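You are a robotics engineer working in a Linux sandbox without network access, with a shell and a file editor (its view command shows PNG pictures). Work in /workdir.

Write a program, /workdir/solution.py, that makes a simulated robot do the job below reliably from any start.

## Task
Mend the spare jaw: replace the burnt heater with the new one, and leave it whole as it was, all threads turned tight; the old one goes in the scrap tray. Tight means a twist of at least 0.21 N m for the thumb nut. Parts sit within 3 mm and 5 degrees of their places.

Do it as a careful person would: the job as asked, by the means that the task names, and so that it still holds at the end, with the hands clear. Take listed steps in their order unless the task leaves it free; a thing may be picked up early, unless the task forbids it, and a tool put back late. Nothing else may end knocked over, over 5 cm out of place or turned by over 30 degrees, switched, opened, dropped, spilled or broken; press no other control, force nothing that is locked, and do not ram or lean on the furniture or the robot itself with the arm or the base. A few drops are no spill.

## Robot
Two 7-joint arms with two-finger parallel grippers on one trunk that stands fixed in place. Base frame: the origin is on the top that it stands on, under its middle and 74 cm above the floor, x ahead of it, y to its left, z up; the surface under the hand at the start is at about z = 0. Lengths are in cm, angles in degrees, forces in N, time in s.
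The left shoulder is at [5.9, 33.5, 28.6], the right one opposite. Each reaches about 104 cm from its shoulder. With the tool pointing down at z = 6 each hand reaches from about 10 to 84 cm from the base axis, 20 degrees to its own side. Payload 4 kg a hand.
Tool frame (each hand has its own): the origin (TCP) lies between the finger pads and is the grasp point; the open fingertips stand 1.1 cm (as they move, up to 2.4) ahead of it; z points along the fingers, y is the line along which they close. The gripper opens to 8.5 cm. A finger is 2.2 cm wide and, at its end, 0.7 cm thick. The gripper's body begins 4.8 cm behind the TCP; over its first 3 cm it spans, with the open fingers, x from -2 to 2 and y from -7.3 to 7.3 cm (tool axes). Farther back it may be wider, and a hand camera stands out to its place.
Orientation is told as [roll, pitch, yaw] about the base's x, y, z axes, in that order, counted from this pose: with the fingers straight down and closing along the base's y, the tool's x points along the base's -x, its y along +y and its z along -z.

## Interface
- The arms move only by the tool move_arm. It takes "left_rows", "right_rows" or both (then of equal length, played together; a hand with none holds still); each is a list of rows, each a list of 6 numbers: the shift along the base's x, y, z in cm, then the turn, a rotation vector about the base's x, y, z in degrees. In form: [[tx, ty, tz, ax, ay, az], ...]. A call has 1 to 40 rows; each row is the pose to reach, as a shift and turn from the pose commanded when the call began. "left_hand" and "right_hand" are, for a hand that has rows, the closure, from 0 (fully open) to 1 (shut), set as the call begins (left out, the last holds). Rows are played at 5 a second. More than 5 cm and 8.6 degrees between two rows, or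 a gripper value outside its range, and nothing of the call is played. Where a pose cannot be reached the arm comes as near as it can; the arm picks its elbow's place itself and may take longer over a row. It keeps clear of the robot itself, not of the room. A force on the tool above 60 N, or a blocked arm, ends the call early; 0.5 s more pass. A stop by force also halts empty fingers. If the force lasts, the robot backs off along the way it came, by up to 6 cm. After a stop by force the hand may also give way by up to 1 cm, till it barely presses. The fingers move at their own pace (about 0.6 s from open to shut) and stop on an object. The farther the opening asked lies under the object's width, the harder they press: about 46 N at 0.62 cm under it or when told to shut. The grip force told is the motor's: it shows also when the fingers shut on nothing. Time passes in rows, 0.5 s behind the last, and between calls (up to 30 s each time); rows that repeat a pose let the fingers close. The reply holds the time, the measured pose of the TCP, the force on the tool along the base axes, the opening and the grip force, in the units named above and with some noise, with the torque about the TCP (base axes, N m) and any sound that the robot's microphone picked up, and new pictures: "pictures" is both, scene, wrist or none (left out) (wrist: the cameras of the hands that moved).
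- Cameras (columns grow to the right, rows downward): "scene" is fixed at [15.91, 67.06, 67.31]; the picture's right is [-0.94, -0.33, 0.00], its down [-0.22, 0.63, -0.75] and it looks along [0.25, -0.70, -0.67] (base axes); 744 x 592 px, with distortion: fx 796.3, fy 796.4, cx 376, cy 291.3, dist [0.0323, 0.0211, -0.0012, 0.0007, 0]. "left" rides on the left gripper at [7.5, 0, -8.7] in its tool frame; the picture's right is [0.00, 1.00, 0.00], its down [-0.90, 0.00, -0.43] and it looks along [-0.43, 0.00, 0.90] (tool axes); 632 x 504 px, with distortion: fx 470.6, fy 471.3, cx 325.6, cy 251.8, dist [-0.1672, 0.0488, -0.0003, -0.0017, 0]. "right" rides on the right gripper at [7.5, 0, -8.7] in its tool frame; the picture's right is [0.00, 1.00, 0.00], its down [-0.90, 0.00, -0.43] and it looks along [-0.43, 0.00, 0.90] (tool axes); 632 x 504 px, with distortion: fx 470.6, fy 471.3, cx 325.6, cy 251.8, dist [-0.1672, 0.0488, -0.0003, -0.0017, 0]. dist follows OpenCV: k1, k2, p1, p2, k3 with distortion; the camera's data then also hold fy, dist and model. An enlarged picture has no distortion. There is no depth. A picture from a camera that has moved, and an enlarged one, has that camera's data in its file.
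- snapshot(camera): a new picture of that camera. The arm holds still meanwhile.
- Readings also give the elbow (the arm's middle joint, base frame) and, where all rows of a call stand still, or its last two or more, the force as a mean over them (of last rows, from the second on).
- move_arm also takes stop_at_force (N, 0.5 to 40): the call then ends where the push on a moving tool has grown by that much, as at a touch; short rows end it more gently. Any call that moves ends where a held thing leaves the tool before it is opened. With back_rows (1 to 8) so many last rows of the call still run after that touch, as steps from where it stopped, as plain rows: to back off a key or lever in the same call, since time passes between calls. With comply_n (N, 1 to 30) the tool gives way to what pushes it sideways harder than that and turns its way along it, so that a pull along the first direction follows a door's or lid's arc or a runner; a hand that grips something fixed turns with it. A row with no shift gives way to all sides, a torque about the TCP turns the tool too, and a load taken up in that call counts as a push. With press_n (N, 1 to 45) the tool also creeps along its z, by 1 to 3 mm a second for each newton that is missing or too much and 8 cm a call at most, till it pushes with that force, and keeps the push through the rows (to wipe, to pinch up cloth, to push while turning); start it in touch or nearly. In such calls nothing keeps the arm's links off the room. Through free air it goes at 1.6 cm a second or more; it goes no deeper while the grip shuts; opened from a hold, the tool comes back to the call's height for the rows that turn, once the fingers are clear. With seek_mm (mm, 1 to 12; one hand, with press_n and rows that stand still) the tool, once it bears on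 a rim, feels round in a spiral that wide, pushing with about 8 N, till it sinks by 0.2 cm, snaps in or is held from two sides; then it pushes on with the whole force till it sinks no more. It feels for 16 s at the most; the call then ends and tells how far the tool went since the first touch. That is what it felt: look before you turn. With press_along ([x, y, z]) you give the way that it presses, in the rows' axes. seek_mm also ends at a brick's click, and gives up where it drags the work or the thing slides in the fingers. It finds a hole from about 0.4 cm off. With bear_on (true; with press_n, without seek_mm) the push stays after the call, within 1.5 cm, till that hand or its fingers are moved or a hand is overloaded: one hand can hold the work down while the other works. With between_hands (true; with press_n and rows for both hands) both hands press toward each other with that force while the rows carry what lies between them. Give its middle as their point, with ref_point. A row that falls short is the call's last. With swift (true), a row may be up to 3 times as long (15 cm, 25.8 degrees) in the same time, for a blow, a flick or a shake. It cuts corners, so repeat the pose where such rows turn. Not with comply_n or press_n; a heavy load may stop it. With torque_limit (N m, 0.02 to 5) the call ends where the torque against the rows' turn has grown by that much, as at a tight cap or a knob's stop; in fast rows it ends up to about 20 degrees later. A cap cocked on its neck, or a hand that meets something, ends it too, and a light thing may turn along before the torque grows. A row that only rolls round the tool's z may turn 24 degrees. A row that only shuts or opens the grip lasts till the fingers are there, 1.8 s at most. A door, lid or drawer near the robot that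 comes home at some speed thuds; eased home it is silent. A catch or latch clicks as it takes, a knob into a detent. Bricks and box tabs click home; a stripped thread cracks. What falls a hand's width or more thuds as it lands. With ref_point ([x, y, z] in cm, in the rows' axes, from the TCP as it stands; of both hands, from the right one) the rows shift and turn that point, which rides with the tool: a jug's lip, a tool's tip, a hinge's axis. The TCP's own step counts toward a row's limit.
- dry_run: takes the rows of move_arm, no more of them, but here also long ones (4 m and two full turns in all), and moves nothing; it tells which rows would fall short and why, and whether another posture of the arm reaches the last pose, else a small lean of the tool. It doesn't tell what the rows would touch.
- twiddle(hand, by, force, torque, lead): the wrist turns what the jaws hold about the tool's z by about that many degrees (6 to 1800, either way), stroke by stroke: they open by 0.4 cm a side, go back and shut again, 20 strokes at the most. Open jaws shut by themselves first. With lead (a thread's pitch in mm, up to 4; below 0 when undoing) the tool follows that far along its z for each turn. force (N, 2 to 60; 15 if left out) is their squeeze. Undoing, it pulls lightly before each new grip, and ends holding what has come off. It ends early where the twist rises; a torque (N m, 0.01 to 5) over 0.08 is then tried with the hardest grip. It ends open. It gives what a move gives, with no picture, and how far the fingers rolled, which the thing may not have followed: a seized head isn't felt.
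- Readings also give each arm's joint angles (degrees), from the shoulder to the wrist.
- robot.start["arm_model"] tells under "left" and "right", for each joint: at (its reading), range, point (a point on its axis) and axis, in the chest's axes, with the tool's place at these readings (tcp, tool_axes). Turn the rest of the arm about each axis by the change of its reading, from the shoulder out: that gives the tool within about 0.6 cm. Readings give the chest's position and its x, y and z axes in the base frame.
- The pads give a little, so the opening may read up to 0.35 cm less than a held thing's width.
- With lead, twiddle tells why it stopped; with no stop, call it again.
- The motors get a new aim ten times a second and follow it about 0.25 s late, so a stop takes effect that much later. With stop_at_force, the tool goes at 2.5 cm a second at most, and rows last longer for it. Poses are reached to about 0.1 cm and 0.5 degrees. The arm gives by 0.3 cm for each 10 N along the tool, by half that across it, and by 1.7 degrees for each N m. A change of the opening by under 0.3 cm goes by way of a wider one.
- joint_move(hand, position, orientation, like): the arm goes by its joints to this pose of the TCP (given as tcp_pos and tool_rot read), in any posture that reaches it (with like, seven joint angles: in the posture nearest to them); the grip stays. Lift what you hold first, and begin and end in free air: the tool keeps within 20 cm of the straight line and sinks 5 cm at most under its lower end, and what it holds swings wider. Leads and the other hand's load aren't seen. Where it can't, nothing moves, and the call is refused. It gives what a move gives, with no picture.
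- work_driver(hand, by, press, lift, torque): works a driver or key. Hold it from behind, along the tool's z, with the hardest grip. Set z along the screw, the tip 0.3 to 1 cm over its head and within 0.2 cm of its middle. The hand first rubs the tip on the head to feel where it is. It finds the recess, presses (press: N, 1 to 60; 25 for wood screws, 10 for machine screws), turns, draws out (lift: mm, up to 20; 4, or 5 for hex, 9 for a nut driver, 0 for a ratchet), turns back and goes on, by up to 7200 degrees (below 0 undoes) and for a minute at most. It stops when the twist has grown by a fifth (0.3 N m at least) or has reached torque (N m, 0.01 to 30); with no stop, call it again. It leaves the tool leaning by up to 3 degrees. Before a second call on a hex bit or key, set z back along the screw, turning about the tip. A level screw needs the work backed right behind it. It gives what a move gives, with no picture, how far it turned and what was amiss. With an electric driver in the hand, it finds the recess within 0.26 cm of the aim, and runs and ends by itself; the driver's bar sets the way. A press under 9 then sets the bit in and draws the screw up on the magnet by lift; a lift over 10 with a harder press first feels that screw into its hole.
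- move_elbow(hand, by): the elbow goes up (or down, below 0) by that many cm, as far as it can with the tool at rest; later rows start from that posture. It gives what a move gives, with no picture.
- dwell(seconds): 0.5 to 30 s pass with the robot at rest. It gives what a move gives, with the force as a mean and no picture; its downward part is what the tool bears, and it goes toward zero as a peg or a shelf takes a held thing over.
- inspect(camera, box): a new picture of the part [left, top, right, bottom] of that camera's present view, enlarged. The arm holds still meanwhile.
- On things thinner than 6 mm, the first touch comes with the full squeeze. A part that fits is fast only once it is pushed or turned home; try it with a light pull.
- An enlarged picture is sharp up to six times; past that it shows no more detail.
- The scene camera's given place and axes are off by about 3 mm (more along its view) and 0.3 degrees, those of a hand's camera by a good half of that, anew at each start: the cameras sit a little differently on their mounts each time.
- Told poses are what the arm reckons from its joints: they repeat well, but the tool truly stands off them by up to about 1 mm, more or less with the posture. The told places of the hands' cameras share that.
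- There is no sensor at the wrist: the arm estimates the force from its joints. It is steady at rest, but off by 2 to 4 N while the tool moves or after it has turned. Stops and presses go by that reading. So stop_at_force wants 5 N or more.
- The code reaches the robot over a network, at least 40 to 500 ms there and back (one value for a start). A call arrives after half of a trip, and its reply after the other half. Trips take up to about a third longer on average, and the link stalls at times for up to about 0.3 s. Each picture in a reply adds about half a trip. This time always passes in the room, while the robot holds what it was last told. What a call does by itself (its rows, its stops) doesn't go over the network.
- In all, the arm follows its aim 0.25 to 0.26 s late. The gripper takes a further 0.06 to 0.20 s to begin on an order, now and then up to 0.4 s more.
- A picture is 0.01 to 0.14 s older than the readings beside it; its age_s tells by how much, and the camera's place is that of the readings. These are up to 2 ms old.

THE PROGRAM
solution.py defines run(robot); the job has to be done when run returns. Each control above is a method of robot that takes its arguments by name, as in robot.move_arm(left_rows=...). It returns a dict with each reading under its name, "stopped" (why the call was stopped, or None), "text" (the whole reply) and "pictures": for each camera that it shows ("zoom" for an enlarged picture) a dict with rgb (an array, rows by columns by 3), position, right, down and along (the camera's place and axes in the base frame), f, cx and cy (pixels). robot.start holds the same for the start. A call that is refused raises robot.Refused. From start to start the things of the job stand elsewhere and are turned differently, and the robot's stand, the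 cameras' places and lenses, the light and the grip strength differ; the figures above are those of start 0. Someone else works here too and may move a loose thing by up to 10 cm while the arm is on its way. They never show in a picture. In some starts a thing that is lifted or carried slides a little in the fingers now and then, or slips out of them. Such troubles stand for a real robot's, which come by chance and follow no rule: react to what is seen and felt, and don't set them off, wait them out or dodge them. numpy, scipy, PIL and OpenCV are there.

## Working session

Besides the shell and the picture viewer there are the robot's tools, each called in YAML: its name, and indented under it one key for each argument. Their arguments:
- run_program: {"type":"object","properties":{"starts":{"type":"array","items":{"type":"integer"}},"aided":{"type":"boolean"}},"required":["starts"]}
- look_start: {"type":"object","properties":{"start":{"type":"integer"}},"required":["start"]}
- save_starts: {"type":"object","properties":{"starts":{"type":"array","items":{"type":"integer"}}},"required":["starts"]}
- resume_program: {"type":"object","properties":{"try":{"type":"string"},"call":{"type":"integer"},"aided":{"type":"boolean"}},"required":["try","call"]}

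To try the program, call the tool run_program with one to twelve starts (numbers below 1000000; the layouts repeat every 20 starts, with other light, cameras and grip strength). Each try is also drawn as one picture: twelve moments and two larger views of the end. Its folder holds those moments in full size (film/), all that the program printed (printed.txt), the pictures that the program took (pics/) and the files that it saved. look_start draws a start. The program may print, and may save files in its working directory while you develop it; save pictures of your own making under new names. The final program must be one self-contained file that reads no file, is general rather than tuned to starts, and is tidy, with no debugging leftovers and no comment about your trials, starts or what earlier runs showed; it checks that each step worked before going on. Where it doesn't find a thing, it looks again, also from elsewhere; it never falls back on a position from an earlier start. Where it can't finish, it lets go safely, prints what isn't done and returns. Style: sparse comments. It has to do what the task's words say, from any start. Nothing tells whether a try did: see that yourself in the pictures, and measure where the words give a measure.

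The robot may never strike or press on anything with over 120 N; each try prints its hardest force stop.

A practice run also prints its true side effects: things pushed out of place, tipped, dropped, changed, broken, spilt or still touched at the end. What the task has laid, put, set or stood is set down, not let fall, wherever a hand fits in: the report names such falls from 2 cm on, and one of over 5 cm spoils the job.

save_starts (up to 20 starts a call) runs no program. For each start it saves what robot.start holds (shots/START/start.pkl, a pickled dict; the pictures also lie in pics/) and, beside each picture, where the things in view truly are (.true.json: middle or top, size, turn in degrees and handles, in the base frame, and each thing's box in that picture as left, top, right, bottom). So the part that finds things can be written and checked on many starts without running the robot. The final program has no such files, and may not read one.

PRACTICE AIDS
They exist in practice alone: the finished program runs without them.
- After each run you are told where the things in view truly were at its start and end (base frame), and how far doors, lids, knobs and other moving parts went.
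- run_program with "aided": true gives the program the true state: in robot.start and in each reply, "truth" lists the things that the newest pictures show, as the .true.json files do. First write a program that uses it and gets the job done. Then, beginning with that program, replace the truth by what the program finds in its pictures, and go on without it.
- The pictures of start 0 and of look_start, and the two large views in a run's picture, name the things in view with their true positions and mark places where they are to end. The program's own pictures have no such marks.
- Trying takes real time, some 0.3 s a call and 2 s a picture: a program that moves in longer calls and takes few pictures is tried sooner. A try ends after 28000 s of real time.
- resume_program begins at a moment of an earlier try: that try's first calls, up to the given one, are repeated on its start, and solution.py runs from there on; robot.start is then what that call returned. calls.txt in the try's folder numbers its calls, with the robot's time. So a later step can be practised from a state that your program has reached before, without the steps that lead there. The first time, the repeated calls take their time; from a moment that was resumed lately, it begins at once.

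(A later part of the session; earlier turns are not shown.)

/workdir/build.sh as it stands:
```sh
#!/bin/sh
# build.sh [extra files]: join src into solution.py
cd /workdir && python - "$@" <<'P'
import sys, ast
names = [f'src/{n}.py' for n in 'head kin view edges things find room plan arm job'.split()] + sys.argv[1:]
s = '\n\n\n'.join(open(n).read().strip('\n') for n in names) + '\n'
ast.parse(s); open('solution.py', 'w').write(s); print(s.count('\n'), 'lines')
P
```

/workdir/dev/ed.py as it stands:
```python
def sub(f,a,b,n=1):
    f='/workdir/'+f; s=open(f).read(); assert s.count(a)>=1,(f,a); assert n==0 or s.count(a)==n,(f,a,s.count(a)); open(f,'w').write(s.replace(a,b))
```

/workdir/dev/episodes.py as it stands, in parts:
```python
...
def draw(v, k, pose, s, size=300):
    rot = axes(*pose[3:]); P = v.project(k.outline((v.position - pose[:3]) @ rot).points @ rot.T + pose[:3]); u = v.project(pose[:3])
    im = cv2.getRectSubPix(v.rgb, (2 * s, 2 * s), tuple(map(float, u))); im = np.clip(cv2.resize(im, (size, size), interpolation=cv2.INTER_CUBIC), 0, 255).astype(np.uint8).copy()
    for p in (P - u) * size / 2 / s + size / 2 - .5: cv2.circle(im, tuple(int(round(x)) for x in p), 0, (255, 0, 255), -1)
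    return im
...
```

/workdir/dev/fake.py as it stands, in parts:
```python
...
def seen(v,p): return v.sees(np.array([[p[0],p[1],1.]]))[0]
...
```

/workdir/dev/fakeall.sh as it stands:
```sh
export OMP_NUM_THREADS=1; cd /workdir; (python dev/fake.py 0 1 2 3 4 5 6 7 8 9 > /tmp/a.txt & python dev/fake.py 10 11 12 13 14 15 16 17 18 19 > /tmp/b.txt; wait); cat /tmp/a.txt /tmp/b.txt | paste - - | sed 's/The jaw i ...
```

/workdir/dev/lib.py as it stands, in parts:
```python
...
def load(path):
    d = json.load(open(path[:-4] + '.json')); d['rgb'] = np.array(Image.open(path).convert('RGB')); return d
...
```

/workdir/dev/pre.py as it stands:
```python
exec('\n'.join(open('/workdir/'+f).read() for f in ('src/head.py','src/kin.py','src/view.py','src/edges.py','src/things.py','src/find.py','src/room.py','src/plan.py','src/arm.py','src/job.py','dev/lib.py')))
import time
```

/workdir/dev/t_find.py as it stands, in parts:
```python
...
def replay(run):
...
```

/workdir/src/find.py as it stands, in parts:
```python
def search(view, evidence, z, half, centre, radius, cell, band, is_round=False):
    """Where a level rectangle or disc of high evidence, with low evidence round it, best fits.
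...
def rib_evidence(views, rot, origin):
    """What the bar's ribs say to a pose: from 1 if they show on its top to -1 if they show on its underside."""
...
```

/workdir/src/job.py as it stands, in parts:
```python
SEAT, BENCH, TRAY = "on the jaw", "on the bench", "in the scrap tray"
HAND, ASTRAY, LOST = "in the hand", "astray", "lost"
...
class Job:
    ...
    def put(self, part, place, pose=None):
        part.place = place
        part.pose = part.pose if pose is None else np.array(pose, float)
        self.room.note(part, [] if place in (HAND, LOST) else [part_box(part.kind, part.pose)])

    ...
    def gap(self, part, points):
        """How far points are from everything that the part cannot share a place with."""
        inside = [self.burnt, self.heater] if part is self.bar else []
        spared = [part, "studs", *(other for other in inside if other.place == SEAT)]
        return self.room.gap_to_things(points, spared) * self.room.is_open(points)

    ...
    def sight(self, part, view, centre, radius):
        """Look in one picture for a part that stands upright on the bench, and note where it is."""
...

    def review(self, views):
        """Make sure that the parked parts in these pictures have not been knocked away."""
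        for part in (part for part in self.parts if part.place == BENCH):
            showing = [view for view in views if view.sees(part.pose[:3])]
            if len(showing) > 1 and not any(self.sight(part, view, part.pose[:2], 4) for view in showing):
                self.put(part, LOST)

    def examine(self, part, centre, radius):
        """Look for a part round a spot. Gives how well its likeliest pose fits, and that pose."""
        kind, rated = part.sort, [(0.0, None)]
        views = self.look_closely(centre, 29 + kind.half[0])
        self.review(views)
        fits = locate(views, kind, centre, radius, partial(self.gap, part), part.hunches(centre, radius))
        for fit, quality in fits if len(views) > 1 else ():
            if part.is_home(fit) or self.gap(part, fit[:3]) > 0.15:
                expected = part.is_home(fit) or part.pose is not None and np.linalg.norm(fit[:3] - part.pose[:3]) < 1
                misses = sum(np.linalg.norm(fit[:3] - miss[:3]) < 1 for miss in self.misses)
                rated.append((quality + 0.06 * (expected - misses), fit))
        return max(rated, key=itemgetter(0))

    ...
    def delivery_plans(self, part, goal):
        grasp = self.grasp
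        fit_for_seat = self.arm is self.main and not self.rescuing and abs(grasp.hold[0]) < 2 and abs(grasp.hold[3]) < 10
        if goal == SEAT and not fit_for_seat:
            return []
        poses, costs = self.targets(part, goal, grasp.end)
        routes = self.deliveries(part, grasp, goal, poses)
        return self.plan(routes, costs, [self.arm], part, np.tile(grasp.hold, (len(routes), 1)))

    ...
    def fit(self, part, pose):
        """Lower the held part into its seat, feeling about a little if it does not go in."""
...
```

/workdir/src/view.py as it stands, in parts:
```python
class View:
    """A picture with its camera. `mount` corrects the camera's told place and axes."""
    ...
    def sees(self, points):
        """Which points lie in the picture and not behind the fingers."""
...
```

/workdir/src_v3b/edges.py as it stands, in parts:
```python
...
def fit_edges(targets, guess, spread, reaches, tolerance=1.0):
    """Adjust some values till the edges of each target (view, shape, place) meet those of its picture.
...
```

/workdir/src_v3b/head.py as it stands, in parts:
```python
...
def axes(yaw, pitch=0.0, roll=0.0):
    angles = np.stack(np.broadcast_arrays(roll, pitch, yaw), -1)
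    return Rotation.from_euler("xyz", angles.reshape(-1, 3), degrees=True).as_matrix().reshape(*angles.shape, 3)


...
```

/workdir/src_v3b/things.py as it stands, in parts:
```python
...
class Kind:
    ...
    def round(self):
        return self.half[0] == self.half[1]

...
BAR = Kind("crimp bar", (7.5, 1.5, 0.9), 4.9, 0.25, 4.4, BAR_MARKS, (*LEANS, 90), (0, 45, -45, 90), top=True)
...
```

```bash
cd /workdir && cat dev/t_find.py; echo ------; cat dev/t_cases.py | head -60
```

```text
"""t_find.py half [filter]: replay the close looks of traced aided runs through Job.examine"""
exec(open('/workdir/dev/pre.py').read()); exec(open('/workdir/dev/episodes.py').read())
def replay(run):
    d = '/workdir/runs/' + run; L = open(d + '/log.txt').read().split('\n')
    files = sorted((f for f in glob.glob(d + '/pics/*.png') if '/000_' not in f), key=lambda f: int(f.split('/')[-1].split('_')[0]))
    job = Job.__new__(Job); job.room = Room(); job.misses = []
    job.nuts, job.sleeves = ([Part(kind, along) for along in (-STUD, STUD)] for kind in (NUT, SLEEVE))
    job.bar, job.burnt, job.heater = Part(BAR), Part(BURNT), Part(HEATER, place=LOST)
    job.parts = [*job.nuts, *job.sleeves, job.bar, job.burnt, job.heater]
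    order = [*job.nuts, *job.sleeves, job.bar, job.burnt, job.heater, job.bar, *job.sleeves, *job.nuts]
    k, snaps, part, true, wide, mount, side, goal, nth, carved = -1, [], None, {}, True, None, '', None, 0, 0
    for n, l in enumerate(L, 1):
        m = re.search(r' w ([-0-9.]+) j', l)
        if m: wide = float(m[1]) > 8
        if re.match(r'#\d+ snap', l):
            k += 1; snaps.append(files[k])
            if wide and carved < 60: carved += 1; job.room.carve(View(load(files[k]), None, None if 'scene' in files[k] else 8.5))
            for t in re.findall(r"\('[a-z ]+', \[.*?\], [-0-9.]+, \d+\)", l):
                t = eval(t)
                if part and part.kind.name.startswith(t[0]) and not any(o is not part and o.pose is not None and np.linalg.norm(o.pose[:3] - t[1]) < 1 for o in job.parts): true[part] = t
        if l.startswith('MOUNT'):
            side = l.split()[1]; mount, jaw = [np.array(json.loads(x)) for x in re.findall(r'\[[^]]*\]', l)]
            job.set_jaw(jaw); job.set_tray(jaw + axes(jaw[2]) @ [25, 0, 0])
            for p in job.parts[:-1]: true[p] = (p.kind.name, p.home[:3], p.home[3], 0)
        m = re.search(r'= sight new heater<on the bench (\[.*?\])>', l)
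        if m and part is None: job.put(job.heater, BENCH, json.loads(m[1]))
        m = re.match(r'>> bring (.*)<.*> (.*)', l)
        if m and not (part and m[1] == part.kind.name and 'FAILED' in L[n - 2] + L[n - 3] + L[n - 4] and m[2] == BENCH and goal != BENCH):
            while order and order[0].kind.name != m[1]: order.pop(0)
            if not order: break
            part, goal = order.pop(0), m[2]
        if l.startswith('RESULT') and part:
            t = true.get(part)
            if 'ok' in l and goal == SEAT: job.put(part, SEAT, part.home)
            elif t: job.put(part, TRAY if goal == TRAY else BENCH, [*t[1], t[2], t[3]])
        m = re.match(r'>> find (.*)<(.*?) (\[.*\])>', l)
        if m and part: last, nth = np.array(json.loads(m[3])), 0; last[2] = part.kind.rest() if m[2] == LOST else last[2]
        m = re.match(r'  = locate (\d) .*? (\[.*?\]) ([0-9.]+) -> (.*)', l)
        if m and part:
            b = re.match(r'\(\((\[.*?\]) ([0-9.]+)', m[4]); F = snaps[-int(m[1]):]; nth += 1
            part.pose = last
            yield dict(job=job, part=part, line=n, nth=nth, files=F, centre=np.array(json.loads(m[2])), radius=float(m[3]), old=float(b[2]) if b else 0, true=true.get(part), cal=all(side in f.split('/')[-1] for f in F), mount=mount)
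def judge(job, part, V, centre, radius, true):
    job.look_closely = lambda *a: V; t = time.process_time(); q, fit = job.examine(part, centre, radius); t = time.process_time() - t
    inside = np.abs(np.array(true[1][:2]) - centre).max() < radius
    if fit is None: return 'MISSED' if inside else 'none', 0, None, t
    ok = np.linalg.norm(fit[:3] - true[1]) < .8
    tilt = np.degrees(np.arccos(np.clip(axes(*fit[3:])[2, 2], -1, 1)))
    if ok and part.sort.top and abs(tilt - true[3]) > 25: return 'FLIPPED', q, fit, t
    return ('home' if part.is_home(fit) else 'ok') if ok else 'WRONG' if inside else 'false', q, fit, t
if __name__ == '__main__':
    seen = set()
    for run in sys.argv[1].split(','):
        for e in replay(run):
            key = (e['part'].kind.name, *np.round(e['centre'] / 3), e['radius'], *np.round(e['true'][1]))
            if not e['cal'] or len(e['files']) < 2 or key in seen or sys.argv[2:] and not re.search(sys.argv[2], e['part'].kind.name): continue
            seen.add(key)
            V = [View(load(f), e['mount'], 8.5) for f in e['files']]
            r, q, fit, t = judge(e['job'], e['part'], V, e['centre'], e['radius'], e['true'])
            print(run[-3:], e['line'], e['part'].kind.name[:6], len(V), r, '%.2f' % q, 'old %.2f' % e['old'], *([fit.round(1) if fit is not None else '', np.array(e['true'][1]), e['true'][3]] if r not in ('ok', 'home') or q < .77 else []), '%.0fs' % t, flush=True)
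------
exec(open('/workdir/dev/pre.py').read()); exec(open('/workdir/dev/episodes.py').read()); exec(open('/workdir/dev/cases.py').read())
exec(re.search(r'def known.*?return B\n', open('/workdir/dev/t_locate.py').read(), re.S)[0])
def report(tag, V, k, centre, B, true, tilt):
    gap = lambda p: np.min([b.distance(p) for b in B], 0)
    t = time.process_time(); F = sorted(((f, q) for f, q in locate(V, k, centre, 14, gap, []) if gap(f[:3]) > .15), key=lambda f: -f[1]); t = time.process_time() - t
    tl = lambda f: np.degrees(np.arccos(np.clip(axes(*f[3:])[2, 2], -1, 1)))
    good = [f for f in F if np.linalg.norm(f[0][:3] - true) < .7]; bad = [f for f in F if np.linalg.norm(f[0][:3] - true) >= 1.2]
    other = [f for f in good if axes(*f[0][3:])[:, 2] @ axes(*good[0][0][3:])[:, 2] < 0] if k.top else []
    print(tag, k.name[:6], true, tilt, '| good', *(['tilt %.0f' % tl(good[0][0]), '%.2f' % good[0][1]] if good else ['NONE']), *(['flip %.2f' % other[0][1]] if other else []), '| bad', *(['%.2f' % bad[0][1]] + [bad[0][0].round(0)] * int(bad[0][1] > .6) if bad else []), '%.0fs' % t, flush=True)
if __name__ == '__main__':
    C = cases()
    for i in range(int(sys.argv[1]), len(C), 2):
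        c = C[i]; report(i, views_of(c), KINDS[c['name']], c['centre'][:2] + np.random.default_rng(i).uniform(-3, 3, 2), known(c), c['centre'], c['tilt'])
```

```bash
cd /workdir && export OMP_NUM_THREADS=1 && sed -i "s|m = re.match(r'  = locate (\\\\d) .\*? (\\\\\[.\*?\\\\\]) (\[0-9.\]+) -> (.\*)', l)|m = re.match(r'  = locate (\\\\d) .*? (\\\\[.*?\\\\]) ([0-9.]+) (?:\\\\(.*?\\\\) )?-> (.*)', l)|" dev/t_find.py && grep -n "= locate" dev/t_find.py && cat > dev/t_review.py <<'EOF'
"""how often review() loses a parked part, and how far it moves it"""
src = open('/workdir/dev/t_find.py').read().split("if __name__")[0]; exec(src)
for run in sys.argv[1].split(','):
    n = lost = 0
    for e in replay(run):
        if not e['cal'] or len(e['files']) < 2: continue
        job = e['job']; V = [View(load(f), e['mount'], 8.5) for f in e['files']]
        place = e['part'].place; e['part'].place = LOST
        before = {p: p.pose.copy() for p in job.parts if p.place == BENCH}
        t = time.process_time(); job.review(V); t = time.process_time() - t
        e['part'].place = place
        for p, pose in before.items():
            k = sum(bool(v.sees(pose[:3])) for v in V); n += k > 1
            d = np.linalg.norm(p.pose[:2] - pose[:2])
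            if p.place != BENCH or d > .4: print(run[-3:], e['line'], 'seeking', e['part'].kind.name, '|', p.kind.name, p.place, pose.round(1), 'moved %.1f' % d, 'views', k, [f.split('/')[-1] for f in e['files']], '%.1fs' % t, flush=True)
    print(run, n, 'checks')
EOF
(timeout 500 python dev/t_review.py 027_start714,027_start721,027_start722,027_start725,027_start727 > /tmp/a.txt 2>&1 & timeout 500 python dev/t_review.py 027_start730,027_start732,027_start737,027_start738 > /tmp/b.txt 2>&1; wait); cat /tmp/a.txt /tmp/b.txt
```

```text
38:        m = re.match(r'  = locate (\d) .*? (\[.*?\]) ([0-9.]+) (?:\(.*?\) )?-> (.*)', l)
714 419 seeking spacer sleeve | spacer sleeve lost [  46.9  -10.5    1.1 -130.    90. ] moved 0.0 views 2 ['286_right.png', '289_right.png', '293_right.png'] 0.1s
714 786 seeking burnt heater | spacer sleeve lost [61.1 -3.5  6.6  0.1  0. ] moved 0.0 views 3 ['525_right.png', '528_right.png', '532_right.png'] 0.6s
714 786 seeking burnt heater | crimp bar lost [54.9 -3.5  4.9  0.1  0. ] moved 0.0 views 3 ['525_right.png', '528_right.png', '532_right.png'] 0.6s
714 1027 seeking crimp bar | thumb nut lost [ 42.9 -16.    0.8  82.    0. ] moved 0.0 views 2 ['670_right.png', '673_right.png', '677_right.png'] 0.1s
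027_start714 27 checks
721 256 seeking thumb nut | new heater on the bench [18.2 18.7  0.8 85.5  0. ] moved 0.8 views 2 ['188_right.png', '191_right.png', '196_right.png'] 0.2s
721 429 seeking crimp bar | spacer sleeve lost [ 17.    7.9   0.8 -60.    0. ] moved 0.0 views 3 ['293_right.png', '296_right.png', '300_right.png'] 0.4s
721 429 seeking crimp bar | new heater on the bench [18.2 18.   0.8 85.2  0. ] moved 2.7 views 3 ['293_right.png', '296_right.png', '300_right.png'] 0.4s
027_start721 57 checks
027_start722 40 checks
725 1014 seeking crimp bar | spacer sleeve on the bench [ 11.2 -14.2   0.8  45.    0. ] moved 0.4 views 3 ['669_left.png', '672_left.png', '675_left.png'] 0.1s
725 1316 seeking crimp bar | spacer sleeve lost [ 10.8 -14.    0.8  45.    0. ] moved 0.0 views 3 ['848_left.png', '851_left.png', '855_left.png'] 0.2s
027_start725 22 checks
727 389 seeking spacer sleeve | thumb nut lost [21.1  0.1  0.8 51.   0. ] moved 0.0 views 2 ['274_right.png', '277_right.png', '281_right.png'] 0.1s
727 726 seeking new heater | spacer sleeve lost [ 31.2  12.    0.8 -58.    0. ] moved 0.0 views 3 ['492_right.png', '495_right.png', '499_right.png'] 0.5s
727 726 seeking new heater | crimp bar lost [ 31.6  -5.    4.9 270.    0. ] moved 0.0 views 3 ['492_right.png', '495_right.png', '499_right.png'] 0.5s
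027_start727 20 checks
730 150 seeking thumb nut | new heater on the bench [14.1 24.6  0.8 92.9  0. ] moved 0.4 views 2 ['102_right.png', '105_right.png', '110_right.png'] 0.2s
730 638 seeking burnt heater | crimp bar lost [ 26.5  10.    4.9 269.9   0. ] moved 0.0 views 3 ['426_right.png', '429_right.png', '433_right.png'] 0.8s
027_start730 34 checks
732 548 seeking crimp bar | spacer sleeve lost [ 26.5  -1.2   6.6 270.    0. ] moved 0.0 views 2 ['378_right.png', '381_right.png', '386_right.png'] 0.1s
732 819 seeking burnt heater | crimp bar lost [ 26.5   5.    4.9 270.    0. ] moved 0.0 views 3 ['553_right.png', '556_right.png', '560_right.png'] 0.5s
027_start732 31 checks
027_start737 42 checks
738 487 seeking crimp bar | spacer sleeve lost [  8.9 -12.1   0.8 -31.    0. ] moved 0.0 views 3 ['339_left.png', '343_left.png', '346_left.png'] 0.2s
738 600 seeking crimp bar | spacer sleeve lost [  15.   -16.1    0.8 -117.     0. ] moved 0.0 views 2 ['413_left.png', '419_left.png', '422_left.png'] 0.1s
738 1089 seeking spacer sleeve | crimp bar lost [ 14.9 -22.1   7.5   0.   90. ] moved 0.0 views 3 ['728_left.png', '731_left.png', '735_left.png'] 0.4s
027_start738 33 checks
```

```bash
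cd /workdir && export OMP_NUM_THREADS=1 && cat > /tmp/e2.py <<'EOF'
exec(open('/workdir/dev/ed.py').read())
sub('src/job.py', '''    def review(self, views):
        """Make sure that the parked parts in these pictures have not been knocked away."""
        for part in (part for part in self.parts if part.place == BENCH):
            showing = [view for view in views if view.sees(part.pose[:3])]
            if len(showing) > 1 and not any(self.sight(part, view, part.pose[:2], 4) for view in showing):
                self.put(part, LOST)
''', '''    def review(self, views, centre, radius):
        """Make sure that the parts parked round a spot have not been knocked away."""
        for part in self.parts:
            if part.place == BENCH and np.linalg.norm(part.pose[:2] - centre) < radius:
                showing = [view for view in views if view.sees(part.pose[:3])]
                if len(showing) > 1 and not any(self.sight(part, view, part.pose[:2], 4) for view in showing):
                    self.put(part, LOST)
''')
sub('src/job.py', '''        self.review(views)
''', '''        self.review(views, centre, radius)
''')
EOF
python /tmp/e2.py; (timeout 560 python dev/t_find.py 027_start714,027_start721,027_start722,027_start725,027_start727 heater > /tmp/a.txt 2>&1 & timeout 560 python dev/t_find.py 027_start730,027_start732,027_start737,027_start738 heater > /tmp/b.txt 2>&1; wait); cat /tmp/a.txt /tmp/b.txt
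```

```text
714 786 burnt  3 WRONG 0.92 old 0.88 [ 61.5   9.3   0.8 156.3   0.2  88.5] [54.91 -3.47  4.3 ] 0 20s
Traceback (most recent call last):
  File "/workdir/dev/t_find.py", line 55, in <module>
    key = (e['part'].kind.name, *np.round(e['centre'] / 3), e['radius'], *np.round(e['true'][1]))
                                                                                   ~~~~~~~~~^^^
TypeError: 'NoneType' object is not subscriptable
730 638 burnt  3 home 0.88 old 0.78 23s
Traceback (most recent call last):
  File "/workdir/dev/t_find.py", line 55, in <module>
    key = (e['part'].kind.name, *np.round(e['centre'] / 3), e['radius'], *np.round(e['true'][1]))
                                                                                   ~~~~~~~~~^^^
TypeError: 'NoneType' object is not subscriptable
```

```bash
cd /workdir && export OMP_NUM_THREADS=1 && cat > dev/t_cmp.py <<'EOF'
"""t_cmp.py runs filter: old (logged) against new result of examine"""
src = open('/workdir/dev/t_find.py').read().split("if __name__")[0]; exec(src)
for run in sys.argv[1].split(','):
    L = open('/workdir/runs/%s/log.txt' % run).read().split('\n'); seen = set()
    for e in replay(run):
        job, part = e['job'], e['part']
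        key = (part.kind.name, *np.round(e['centre'] / 3), e['radius'], *np.round(part.pose[:3]))
        if not e['cal'] or len(e['files']) < 2 or key in seen or not re.search(sys.argv[2], part.kind.name): continue
        seen.add(key)
        V = [View(load(f), e['mount'], 8.5) for f in e['files']]
        job.look_closely = lambda *a: V; place = part.place; part.place = LOST
        t = time.process_time(); q, fit = job.examine(part, e['centre'], e['radius']); t = time.process_time() - t; part.place = place
        m = re.search(r'-> \(([0-9.]+) (\[.*?\]|None)', L[e['line']]); oq, of = float(m[1]), (np.array(json.loads(m[2])) if m[2] != 'None' else None)
        same = of is not None and fit is not None and np.linalg.norm(of[:3] - fit[:3]) < .5
        print(run[-3:], e['line'], part.kind.name[:6], len(V), 'r%d' % e['radius'], 'old %.2f new %.2f' % (oq, q), 'same' if same else (None if of is None else of.round(1), None if fit is None else fit.round(1)), flush=True)
EOF
(timeout 560 python dev/t_cmp.py 027_start714,027_start721,027_start722,027_start725,027_start727 heater > /tmp/a.txt 2>&1 & timeout 560 python dev/t_cmp.py 027_start730,027_start732,027_start737,027_start738 heater > /tmp/b.txt 2>&1; wait); cat /tmp/a.txt /tmp/b.txt
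```

```text
714 786 burnt  3 r14 old 0.88 new 0.92 same
714 862 new he 3 r14 old 0.79 new 0.83 same
714 903 new he 3 r14 old 0.92 new 0.96 same
721 717 burnt  3 r14 old 0.59 new 0.63 same
721 741 burnt  3 r6 old 0.90 new 0.50 (array([17. , 20.5,  0.8, 69. ,  0.2, -0.8]), array([18.8, 16.2,  2. , 42.7, -0. ,  1.8]))
721 764 burnt  3 r14 old 0.93 new 0.50 (array([17. , 20.5,  0.8, 68.7, -0. ,  0.6]), array([22.6,  8. ,  1.6, 89.7, -2.7,  5.1]))
721 850 new he 3 r14 old 0.65 new 0.67 same
721 864 new he 3 r4 old 0.60 new 0.57 same
721 900 new he 3 r14 old 0.59 new 0.55 (array([18.1, 16.8,  0.9, 42.6, -0.1, 40. ]), array([18.8, 16.4,  2.1, 40.5, -5.6, 20.3]))
721 915 new he 3 r4 old 0.57 new 0.56 same
721 929 new he 3 r9 old 0.74 new 0.57 (array([ 27.8, -15. ,   2.7,  87. , -19.7,  -0.3]), array([ 26.4, -20.5,   3.2,  68.6, -30.7,   1.9]))
721 944 new he 3 r4 old 0.68 new 0.44 (array([ 27.8, -15.1,   2.9,  87.7, -17.8,   0.5]), array([ 27.8, -18.4,   6. ,  44.1, -56.8,  37.3]))
721 985 new he 3 r6 old 0.55 new 0.59 same
721 1078 new he 3 r14 old 0.69 new 0.95 (array([ 26.8, -16. ,   1.3, 150.5,  -0.1,   0.4]), array([ 25.4, -22.8,   1.3,  67.9,   0.2,  -0. ]))
721 1093 new he 3 r4 old 0.73 new 0.47 (array([ 26.8, -16. ,   1.3, 150.7,  -0.4,   0.9]), array([ 22.6, -15.8,   0.9,  85.4, -22.5,   9.2]))
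721 1129 new he 3 r14 old 0.61 new 0.63 same
721 1144 new he 3 r4 old 0.60 new 0.63 same
721 1185 new he 3 r6 old 0.60 new 0.64 same
722 658 burnt  3 r14 old 0.91 new 0.95 same
722 734 new he 3 r14 old 0.90 new 0.93 same
722 774 new he 3 r14 old 0.83 new 0.87 same
725 1050 burnt  3 r14 old 0.84 new 0.88 same
725 1137 new he 3 r14 old 0.93 new 0.97 same
725 1184 new he 3 r14 old 0.94 new 0.98 same
727 648 burnt  3 r14 old 0.85 new 0.89 same
727 726 new he 3 r14 old 0.89 new 0.93 same
727 765 new he 3 r14 old 0.96 new 1.00 same
730 638 burnt  3 r14 old 0.84 new 0.88 same
730 712 new he 3 r14 old 0.89 new 0.93 same
730 753 new he 3 r14 old 0.94 new 0.98 same
730 827 new he 3 r14 old 0.90 new 0.94 same
732 819 burnt  3 r14 old 0.80 new 0.83 same
732 894 new he 3 r14 old 0.82 new 0.86 same
732 935 new he 3 r14 old 0.88 new 0.90 same
737 565 burnt  3 r14 old 0.86 new 0.90 same
737 649 new he 3 r14 old 0.85 new 0.89 same
737 700 new he 3 r14 old 0.86 new 0.90 same
738 778 burnt  3 r14 old 0.85 new 0.89 same
738 868 new he 3 r14 old 0.90 new 0.94 same
738 917 new he 3 r14 old 0.92 new 0.96 same
```

```bash
cd /workdir && export OMP_NUM_THREADS=1 && (timeout 400 python dev/t_cmp.py 027_start721 bar > /tmp/a.txt 2>&1 & timeout 400 python dev/t_cmp.py 027_start738 bar > /tmp/b.txt 2>&1; wait); cat /tmp/a.txt /tmp/b.txt
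```

```text
721 429 crimp  3 r14 old 0.59 new 0.90 (array([36.4,  4.6,  1.9, 75.9, -0.2, 84.3]), array([ 18.9,  16.2,   1.3,  42.6, 179.9,  13.9]))
721 446 crimp  3 r4 old 0.64 new 0.63 same
721 482 crimp  3 r9 old 0.35 new 0.35 same
738 381 crimp  3 r14 old 0.79 new 0.79 same
738 421 crimp  3 r14 old 0.58 new 0.58 same
738 456 crimp  3 r14 old 0.69 new 0.58 (array([ 40.3, -13.8,   0.8,  90. , 185.1, -76.4]), array([39.6, -8. ,  2. , 91.1,  0.5, 80.3]))
738 473 crimp  3 r4 old 0.66 new 0.65 same
738 487 crimp  3 r9 old 0.48 new 0.48 same
738 583 crimp  3 r14 old 0.63 new 0.69 same
738 600 crimp  3 r4 old 0.54 new 0.57 same
738 635 crimp  3 r14 old 0.71 new 0.58 (array([ 40.4, -13.7,   0.7,  91.4, 179.3, -76.6]), array([39.6, -8.2,  2. , 91.1,  0.5, 80.2]))
738 655 crimp  3 r4 old 0.63 new 0.69 same
738 669 crimp  3 r9 old 0.47 new 0.47 same
```

```bash
cd /workdir && export OMP_NUM_THREADS=1 && grep -n -E ">> (find|set_down)|= (examine|settle)|DROP|RESULT" runs/027_start738/log.txt | sed -n 14,40p | cut -c1-220; cat > /tmp/t3.py <<'EOF'
src = open('/workdir/dev/t_find.py').read().split("if __name__")[0]; exec(src)
for e in replay('027_start738'):
    if e['line'] != 421: continue
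    V = [View(load(f), e['mount'], 8.5) for f in e['files']]; part = e['part']; print(part.pose, e['files'])
    kind = BAR
    targets = [(view, kind.outline, lambda values, _: (axes(*values[3:]), values[:3])) for view in V]
    spread = np.array([0.4, 0.4, 0.4, 10, 10, 10]); rows = []
    for roll in (0, 90, -90):
        g = np.r_[part.pose, roll]
        fit, q = fit_edges(targets, g, spread, (6, 4, 2), 1.2)
        print(roll, fit.round(1), q, rib_evidence(V, axes(*fit[3:]), fit[:3]), e['job'].gap(part, fit[:3]))
        if roll == 0: rows += [np.hstack([draw(v, kind, p, 130, 400) for v in V]) for p in (g, fit)]
    cv2.imwrite('/tmp/o.png', np.vstack(rows)[..., ::-1])
    break
EOF
python /tmp/t3.py
```

```text
295:DROP spacer sleeve from [26.42, -11.24, 11.92, 59.84, -0.0]
301:>> find spacer sleeve<lost [26.43, -11.26, 0.8, 59.8, 0.0]>
317:  = examine spacer sleeve<lost [26.43, -11.26, 0.8, 59.8, 0.0]> [26.43, -11.26] 14.00 -> (0.78 [26.51, -11.21, 6.57, 269.55, 1.61, -0.0]) (8.8s)
333:>> set_down spacer sleeve<in the hand [26.43, -11.25, 6.6, 89.85, 0.0]> on the bench [9.0, -12.0, 2.8, 149.85, 0.0]
344:RESULT ok spacer sleeve on the bench 77 True
361:DROP crimp bar from [26.45, -5.04, 12.39, 90.03, -0.08]
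367:>> find crimp bar<lost [27.29, 1.97, 0.9, 74.8, 0.0]>
382:  = examine crimp bar<lost [27.29, 1.97, 0.9, 74.8, 0.0]> [27.29, 1.97] 14.00 -> (0.79 [27.74, 8.53, 3.74, 101.2, 18.1, 92.72]) (30.4s)
383:  = settle crimp bar [27.74, 8.53, 3.74, 101.2, 18.1, 92.72] -> (crimp bar [27.74, 8.53, 3.76, 101.2, 18.1]) 
401:>> set_down crimp bar<in the hand [27.74, 8.53, 3.76, 101.2, -161.9]> on the bench [15.0, -20.63, 8.44, 89.85, 47.9]
407:>> find crimp bar<on the bench [15.0, -22.0, 7.5, 89.85, -90.0]>
422:  = examine crimp bar<lost [15.0, -22.0, 7.5, 89.85, -90.0]> [15.0, -22.0] 14.00 -> (0.58 [3.31, -29.92, 7.55, 158.8, 270.08, -53.45]) (25.7s)
457:  = examine crimp bar<lost [15.0, -22.0, 7.5, 89.85, -90.0]> [26.45, -5.05] 14.00 -> (0.69 [40.34, -13.75, 0.81, 90.04, 185.08, -76.35]) (25.0s)
474:  = examine crimp bar<lost [15.0, -22.0, 7.5, 89.85, -90.0]> [40.34, -13.75] 4.00 -> (0.66 [39.88, -12.62, 1.61, 91.18, 0.19, 84.98]) (15.3s)
488:  = examine crimp bar<lost [15.0, -22.0, 7.5, 89.85, -90.0]> [26.4, -30.2] 9.00 -> (0.48 [33.09, -30.75, 0.93, 89.79, 1.42, 84.09]) (20.8s)
559:  = settle crimp bar [39.88, -12.62, 1.61, 91.18, 0.19, 84.98] -> (crimp bar [39.88, -12.62, 1.61, 91.18, 0.0]) 
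565:>> find crimp bar<lost [39.88, -12.62, 1.61, 91.18, 0.0]>
584:  = examine crimp bar<lost [39.88, -12.62, 1.61, 91.18, 0.0]> [39.88, -12.62] 14.00 -> (0.63 [39.92, -12.74, 1.33, 91.15, -0.04, 90.82]) (39.0s)
601:  = examine crimp bar<lost [39.88, -12.62, 1.61, 91.18, 0.0]> [39.92, -12.74] 4.00 -> (0.54 [40.03, -12.55, 0.94, 91.32, 180.74, -94.73]) (26.4s)
636:  = examine crimp bar<lost [39.88, -12.62, 1.61, 91.18, 0.0]> [26.45, -5.05] 14.00 -> (0.71 [40.39, -13.7, 0.7, 91.37, 179.26, -76.64]) (21.4s)
656:  = examine crimp bar<lost [39.88, -12.62, 1.61, 91.18, 0.0]> [40.39, -13.7] 4.00 -> (0.63 [39.95, -12.63, 1.11, 91.1, -0.1, 92.16]) (28.1s)
670:  = examine crimp bar<lost [39.88, -12.62, 1.61, 91.18, 0.0]> [26.4, -30.2] 9.00 -> (0.47 [33.09, -28.46, 1.02, 89.95, 0.26, 84.03]) (15.9s)
742:RESULT FAILED crimp bar on the bench the crimp bar could not be put on the bench
757:DROP burnt heater from [26.44, -5.03, 10.36, 89.87, -0.06]
764:>> find burnt heater<lost [26.45, -4.98, 0.8, 89.9, 0.0]>
779:  = examine burnt heater<lost [26.45, -4.98, 0.8, 89.9, 0.0]> [26.45, -4.98] 14.00 -> (0.85 [34.86, -4.27, 0.78, 62.53, 0.04, 88.61]) (27.1s)
780:  = settle burnt heater [34.86, -4.27, 0.78, 62.53, 0.04, 88.61] -> (burnt heater [34.86, -4.27, 0.8, 62.53, 0.0]) 
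[ 15.   -22.     7.5   89.85 -90.  ] ['/workdir/runs/027_start738/pics/292_left.png', '/workdir/runs/027_start738/pics/296_left.png', '/workdir/runs/027_start738/pics/300_left.png']
0 [ 15.  -22.    7.1  91.8 -90.1  -2.8] 0.35096363492252286 0.0 7.097798974009418
90 [ 14.8 -22.1   7.5  87.5 -89.9  92.9] 0.8112252550146175 1.0 7.5305018916499655
-90 [ 14.8 -22.1   7.5  88.8 -89.8 -88.3] 0.7388038196837403 -1.0 7.494879613338236
```

View /tmp/o.png

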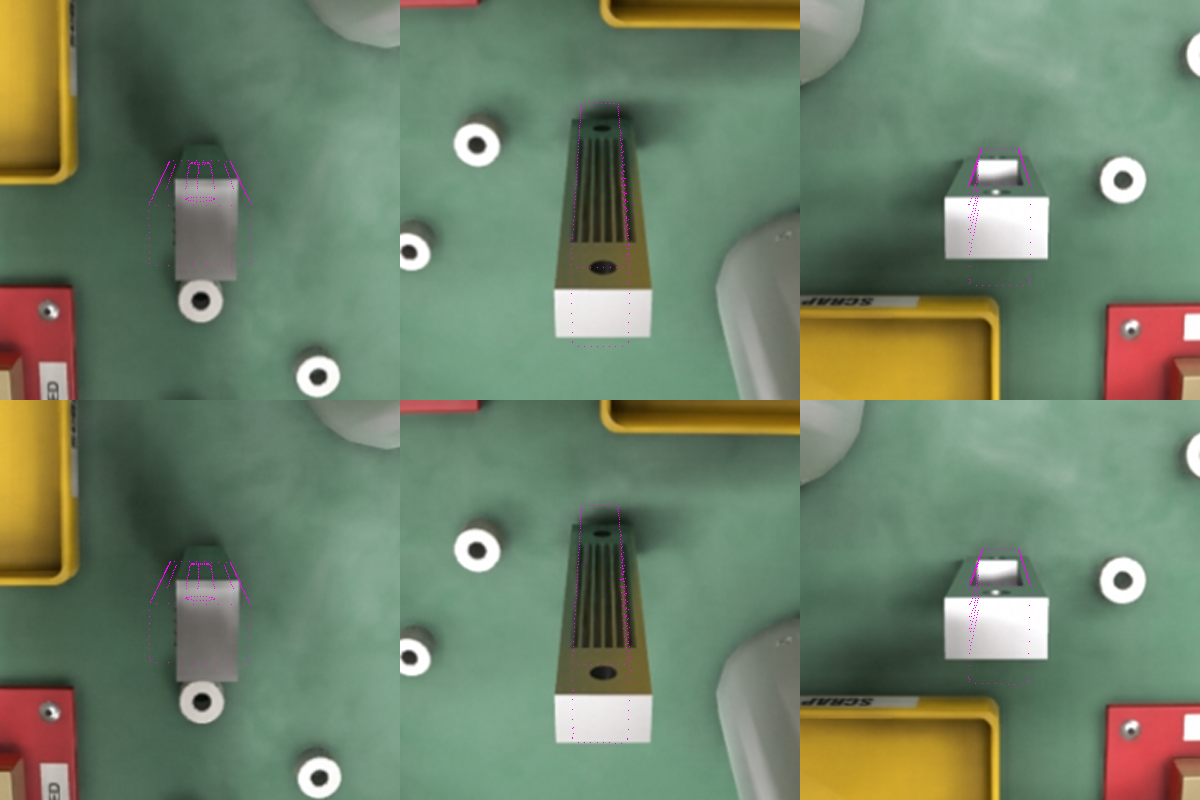

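```bash
cd /workdir && export OMP_NUM_THREADS=1 && ./build.sh && awk 'length > 120 {print FILENAME": "FNR": "length}' solution.py; python -m pyflakes solution.py 2>&1 | head; python - <<'EOF'
import ast, re
s = open('/workdir/solution.py').read(); t = ast.parse(s)
names = set()
for n in ast.walk(t):
    if isinstance(n, (ast.FunctionDef, ast.ClassDef)): names.add(n.name)
    if isinstance(n, ast.alias): names.add(n.asname or n.name)
    if isinstance(n, ast.Name) and isinstance(n.ctx, ast.Store): names.add(n.id)
    if isinstance(n, ast.Attribute) and isinstance(n.ctx, ast.Store): names.add(n.attr)
print([n for n in names if len(re.findall(r'\b%s\b' % re.escape(n), s)) < 2])
EOF
sh dev/fakeall.sh
```

```text
1742 lines
solution.py: 1463: 121
python3.13: No module named pyflakes
['__add__']
0 	    sim 784 cpu 35 swings 7 picks 12 fall 0.0 UP costs r4 r14 r8 r16 r10 r8 r6 r12 r11 r16 r14 r14 r11 r7 r8 r3 r7 r4 r3 r1 r4 r2 r7 r5 r8 r5
1 	    sim 777 cpu 32 swings 7 picks 12 fall 0.0 UP costs r5 r16 r10 r15 r10 r10 r8 r13 r11 r30 r21 r15 r10 r7 r5 r2 r5 r3 r2 r1 r9 r2 r8 r7 r8 r6
2 	    sim 771 cpu 31 swings 6 picks 12 fall 0.0 UP costs l4 l14 l9 l12 l8 l10 l8 l10 l9 l17 l15 l4 l2 l2 l10 l3 l5 l3 l4 l2 l3 l2 l7 l4 l7 l5
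3 	    sim 771 cpu 30 swings 6 picks 12 fall 0.0 UP costs r5 r15 r9 r13 r9 r10 r8 r14 r11 r16 r15 r11 r9 r6 r11 r5 r7 r5 r5 r3 r5 r3 r8 r5 r9 r7
4 	    sim 778 cpu 33 swings 7 picks 12 fall 0.0 UP costs r9 r11 r6 r14 r9 r8 r7 r12 r11 r16 r14 r17 r5 r10 r9 r4 r9 r6 r5 r4 r4 r3 r9 r8 r11 r9
5 	    sim 816 cpu 34 swings 10 picks 13 fall 0.0 UP costs l3 l23 l14 l14 l10 l16 l11 l9 l9 l16 l14 l2 l1 l2 r42 r18 l26 l4 l3 l2 l7 l4 l5 l2 l13 l9 l10 l8
6 	    sim 774 cpu 34 swings 7 picks 12 fall 0.0 UP costs r5 r15 r10 r16 r12 r11 r9 r9 r8 r18 r16 r15 r10 r7 r5 r2 r4 r2 r2 r1 r2 r1 r7 r6 r8 r5
7 	    sim 788 cpu 34 swings 7 picks 12 fall 0.0 UP costs r4 r14 r8 r19 r13 r8 r6 r14 r12 r20 r15 r14 r12 r7 r7 r4 r8 r4 r3 r2 r9 r1 r7 r3 r8 r6
8 	    sim 774 cpu 34 swings 7 picks 12 fall 0.0 UP costs r5 r14 r9 r15 r10 r11 r8 r10 r9 r15 r14 r12 r11 r6 r6 r3 r5 r2 r3 r1 r5 r1 r7 r5 r8 r5
9 	    sim 776 cpu 32 swings 7 picks 12 fall 0.0 UP costs r5 r14 r9 r15 r10 r9 r8 r15 r14 r17 r15 r12 r11 r6 r9 r3 r5 r3 r3 r1 r3 r2 r6 r5 r8 r4
10 	    sim 786 cpu 34 swings 7 picks 12 fall 0.0 UP costs r5 r16 r11 r18 r11 r16 r12 r13 r13 r19 r18 r12 r6 r5 r41 r13 r7 r4 r4 r3 r6 r3 r6 r5 r8 r6
11 	    sim 815 cpu 35 swings 10 picks 13 fall 0.0 UP costs l3 l22 l14 l16 l8 l15 l14 l12 l10 l21 l19 l3 l1 l0 r44 r21 l23 l8 l4 l2 l8 l5 l4 l1 l11 l8 l9 l5
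12 	    sim 773 cpu 32 swings 7 picks 12 fall 0.0 UP costs r5 r16 r10 r15 r10 r10 r9 r11 r8 r22 r12 r13 r8 r4 r3 r1 r4 r2 r2 r1 r2 r1 r7 r6 r9 r7
13 	    sim 798 cpu 31 swings 7 picks 13 fall 0.0 UP costs l4 l15 l8 l14 l8 l15 l12 l12 l9 l20 l17 l4 l2 l1 l33 l20 l19 l5 l4 l2 l3 l1 l3 l1 l8 l6 l8 l6
14 	    sim 773 cpu 33 swings 6 picks 12 fall 0.0 UP costs r9 r13 r8 r15 r10 r7 r6 r11 r10 r12 r10 r13 r2 r7 r7 r4 r5 r3 r3 r2 r3 r2 r7 r4 r8 r6
15 	    sim 790 cpu 32 swings 6 picks 13 fall 0.0 UP costs l3 l19 l13 l17 l10 l14 l10 l17 l13 l25 l20 l3 l1 l1 l42 l24 l6 l5 l4 l2 l5 l1 l8 l2 l7 l5 l9 l5
16 	    sim 775 cpu 31 swings 7 picks 12 fall 0.0 UP costs r5 r14 r9 r16 r11 r9 r8 r14 r12 r16 r13 r12 r11 r6 r7 r3 r4 r2 r3 r1 r2 r1 r7 r5 r9 r4
17 	    sim 821 cpu 38 swings 10 picks 13 fall 0.0 UP costs l6 l16 l9 l17 l12 l9 l8 l18 l14 l18 l17 l8 l6 l7 r30 r16 l18 l1 l4 l2 l4 l1 l3 l1 l8 l6 l8 l6
18 	    sim 812 cpu 37 swings 11 picks 13 fall 0.0 UP costs l3 l17 l8 l14 l8 l10 l9 l11 l10 l23 l20 l5 l3 l3 r31 r15 l20 l3 l4 l2 l3 l1 l3 l1 l8 l6 l9 l7
19 	    sim 774 cpu 32 swings 7 picks 12 fall 0.0 UP costs r5 r14 r9 r15 r10 r9 r8 r15 r14 r22 r20 r13 r11 r6 r7 r4 r9 r3 r4 r2 r3 r2 r6 r3 r8 r4
```

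```bash
cd /workdir && export OMP_NUM_THREADS=1 && sed -n 1463p solution.py && python - <<'EOF'
exec(open('/workdir/dev/ed.py').read())
sub('src/job.py', '''        grasp = self.grasp
        fit_for_seat = self.arm is self.main and not self.rescuing and abs(grasp.hold[0]) < 2 and abs(grasp.hold[3]) < 10
        if goal == SEAT and not fit_for_seat:
            return []
''', '''        grasp = self.grasp
        held_well = not self.rescuing and abs(grasp.hold[0]) < 2 and abs(grasp.hold[3]) < 10
        if goal == SEAT and not (held_well and self.arm is self.main):
            return []
''')
EOF
(timeout 560 python dev/fake.py 5:4,1,0,-9,0.9,10,0,180 11:4,1,3,8,1.5,20,0,90 13:0,1,4,-9,0.8,0,180,0 15:3,1,-3,-10,1.05,40,90,0 4:4,1,0,-12,0.9,30,0,180 18:6,1,3,-10,0.8,50,0,0 > /tmp/a.txt 2>&1 & timeout 560 python dev/fake.py 0:4,1,2,-10,0.9,10,0,180 1:1,1,4,9,1.47,30,90,0 17:5,1,14,0,0.8,80,0,0 10:4,1,0,-10,1.5,0,0,90 7:2,1,22,1,1.55,20,90,0 14:0,1,-14,3,0.8,0,180,0 > /tmp/b.txt 2>&1; wait); cat /tmp/a.txt /tmp/b.txt | cut -c1-200
```

```text
        fit_for_seat = self.arm is self.main and not self.rescuing and abs(grasp.hold[0]) < 2 and abs(grasp.hold[3]) < 10
5:4,1,0,-9,0.9,10,0,180 The jaw is mended. | CPU 57 | ['crimp bar: it left the fingers']
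    sim 924 cpu 56 swings 14 picks 15 fall 0.0 UP costs l3 l23 l14 l14 l10 l16 l11 l9 l9 l16 l2 l3 l4 l144 l28 l4 l4 l5 r57 r27 l12 l4 l2 l3 l1 l1 r46 r18 l27 l9 l14 l7 l7 l5 l5 l2 l12 l8 l10 l8
11:4,1,3,8,1.5,20,0,90 The jaw is mended. | CPU 126 | ['crimp bar: it left the fingers']
    sim 972 cpu 69 swings 16 picks 16 fall 0.0 UP costs l3 l22 l14 l16 l8 l15 l14 l12 l10 l21 l2 l5 l5 l5 l2 l5 l10 r154 r22 l13 l8 l3 l101 l14 l1 l5 l4 l56 l25 l3 l5 l6 l5 l1 l0 r44 r23 l28 l14 l11
13:0,1,4,-9,0.8,0,180,0 The jaw is mended. | CPU 187 | ['thumb nut: it left the fingers']
    sim 910 cpu 61 swings 10 picks 15 fall 0.0 UP costs l4 l15 l1 l6 l7 l4 l1 l1 l3 l4 r131 r27 l13 l5 l2 l35 l14 l1 l6 l7 l13 l8 l7 l6 l10 l9 l17 l13 l4 l2 l2 l26 l14 l4 l3 l6 l4 l3 l1 l4
15:3,1,-3,-10,1.05,40,90,0 The jaw is mended. | CPU 242 | ['spacer sleeve: it left the fingers']
    sim 888 cpu 55 swings 7 picks 15 fall 0.0 UP costs l3 l19 l13 l17 l10 l14 l10 l17 l1 l6 l5 l4 l1 l2 l2 l5 l106 l14 l3 l13 l4 l40 l13 l1 l2 l6 l9 l6 l2 l1 l1 l29 l11 l2 l1 l2 l1 l2 l1 l3
4:4,1,0,-12,0.9,30,0,180 The jaw is mended. | CPU 300 | ['crimp bar: it left the fingers']
    sim 926 cpu 58 swings 17 picks 14 fall 0.0 UP costs r9 r11 r6 r14 r9 r8 r7 r12 r11 r16 r3 r9 r1 r6 r2 r5 r8 r3 r6 r3 l119 l13 r15 r1 r4 l54 l13 r12 r2 r8 r15 r2 r8 r6 r2 r8 r4 r2 r1 r2
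18:6,1,3,-10,0.8,50,0,0 The jaw is mended. | CPU 336 | ['new heater: it left the fingers']
    sim 869 cpu 37 swings 11 picks 14 fall 0.0 UP costs l3 l17 l8 l14 l8 l10 l9 l11 l10 l23 l20 l5 l3 l3 r31 l12 l2 l4 l5 l1 l1 l3 l5 l21 l11 l1 l5 l6 l5 l2 l5 l3 l3 l1 l4 l2 l7 l4 l7 l5
0:4,1,2,-10,0.9,10,0,180 The jaw is mended. | CPU 59 | ['crimp bar: it left the fingers']
    sim 887 cpu 58 swings 8 picks 14 fall 0.0 UP costs r4 r14 r8 r16 r10 r8 r6 r12 r11 r16 r2 r4 r9 r6 r1 r3 r3 r110 r15 r3 r5 r2 r41 r15 r4 r4 r5 r12 r10 r7 r8 r3 r11 r9 r3 r1 r4 r2 r7 r5
1:1,1,4,9,1.47,30,90,0 The jaw is mended. | CPU 101 | ['thumb nut: it left the fingers']
    sim 829 cpu 42 swings 8 picks 13 fall 0.0 UP costs r5 r16 r10 r15 r4 r6 r6 r6 r6 r6 r11 r48 r17 r4 r4 r3 r9 r6 r9 r8 r18 r14 r13 r7 r4 r5 r2 r5 r3 r2 r1 r3 r1 r7 r6 r8 r5
17:5,1,14,0,0.8,80,0,0 The jaw is mended. | CPU 140 | ['burnt heater: it left the fingers']
    sim 842 cpu 38 swings 10 picks 14 fall 0.0 UP costs l6 l16 l9 l17 l12 l9 l8 l18 l14 l18 l17 l8 l8 l8 l24 l6 l7 r30 r16 l18 l1 l4 l2 l4 l1 l3 l1 l8 l6 l8 l6
10:4,1,0,-10,1.5,0,0,90 The jaw is mended. | CPU 202 | ['crimp bar: it left the fingers']
    sim 953 cpu 63 swings 14 picks 15 fall 0.0 UP costs r5 r16 r11 r18 r11 r16 r12 r13 r13 r19 r4 r8 r9 r6 r4 r7 r4 l132 l17 r15 r3 r8 r112 r20 r4 r6 r6 l58 l26 r13 r6 r7 r11 r4 r2 r34 r8 r7 r4 r3
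7:2,1,22,1,1.55,20,90,0 The jaw is mended. | CPU 247 | ['spacer sleeve: it left the fingers']
    sim 868 cpu 45 swings 9 picks 13 fall 0.0 UP costs r4 r14 r8 r19 r13 r8 r3 r4 r8 r6 r3 r6 r8 r2 r6 r3 r4 r10 r7 r40 r12 r4 r2 r7 r11 r8 r12 r11 r12 r10 r7 r7 r4 r6 r4 r4 r2 r4 r2 r6
14:0,1,-14,3,0.8,0,180,0 The jaw is mended. | CPU 303 | ['thumb nut: it left the fingers']
    sim 844 cpu 56 swings 6 picks 14 fall 0.0 UP costs r9 r13 r3 r7 r4 r102 r13 r2 r4 r9 r31 r12 r2 r7 r3 r13 r9 r8 r7 r11 r10 r12 r11 r12 r2 r7 r7 r3 r3 r2 r3 r2 r3 r2 r6 r5 r7 r6
```

```bash
cd /workdir && ./build.sh && awk 'length > 120 {print FILENAME": "FNR": "length}' solution.py; grep -n -E "print\(|open\(|truth|^import|^from" solution.py; cp solution.py fallback_v4.py; rm -rf src_v4; cp -r src src_v4
```

```text
1742 lines
7:from copy import copy
8:from dataclasses import dataclass, replace
9:from functools import partial
10:from itertools import chain, islice, product
11:from operator import itemgetter
13:import cv2
14:import numpy as np
15:from scipy import ndimage
16:from scipy.optimize import least_squares
17:from scipy.spatial.distance import cdist
18:from scipy.spatial.transform import Rotation
677:    def is_open(self, points):
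1254:        return self.room.gap_to_things(points, spared) * self.room.is_open(points)
1485:                print(f"{part.kind.name}: {mishap}")
1741:            print(f"Stopped: {mishap}.")
1742:    print(f"Not done: {'; '.join(steps)}." if steps else "The jaw is mended.")
```

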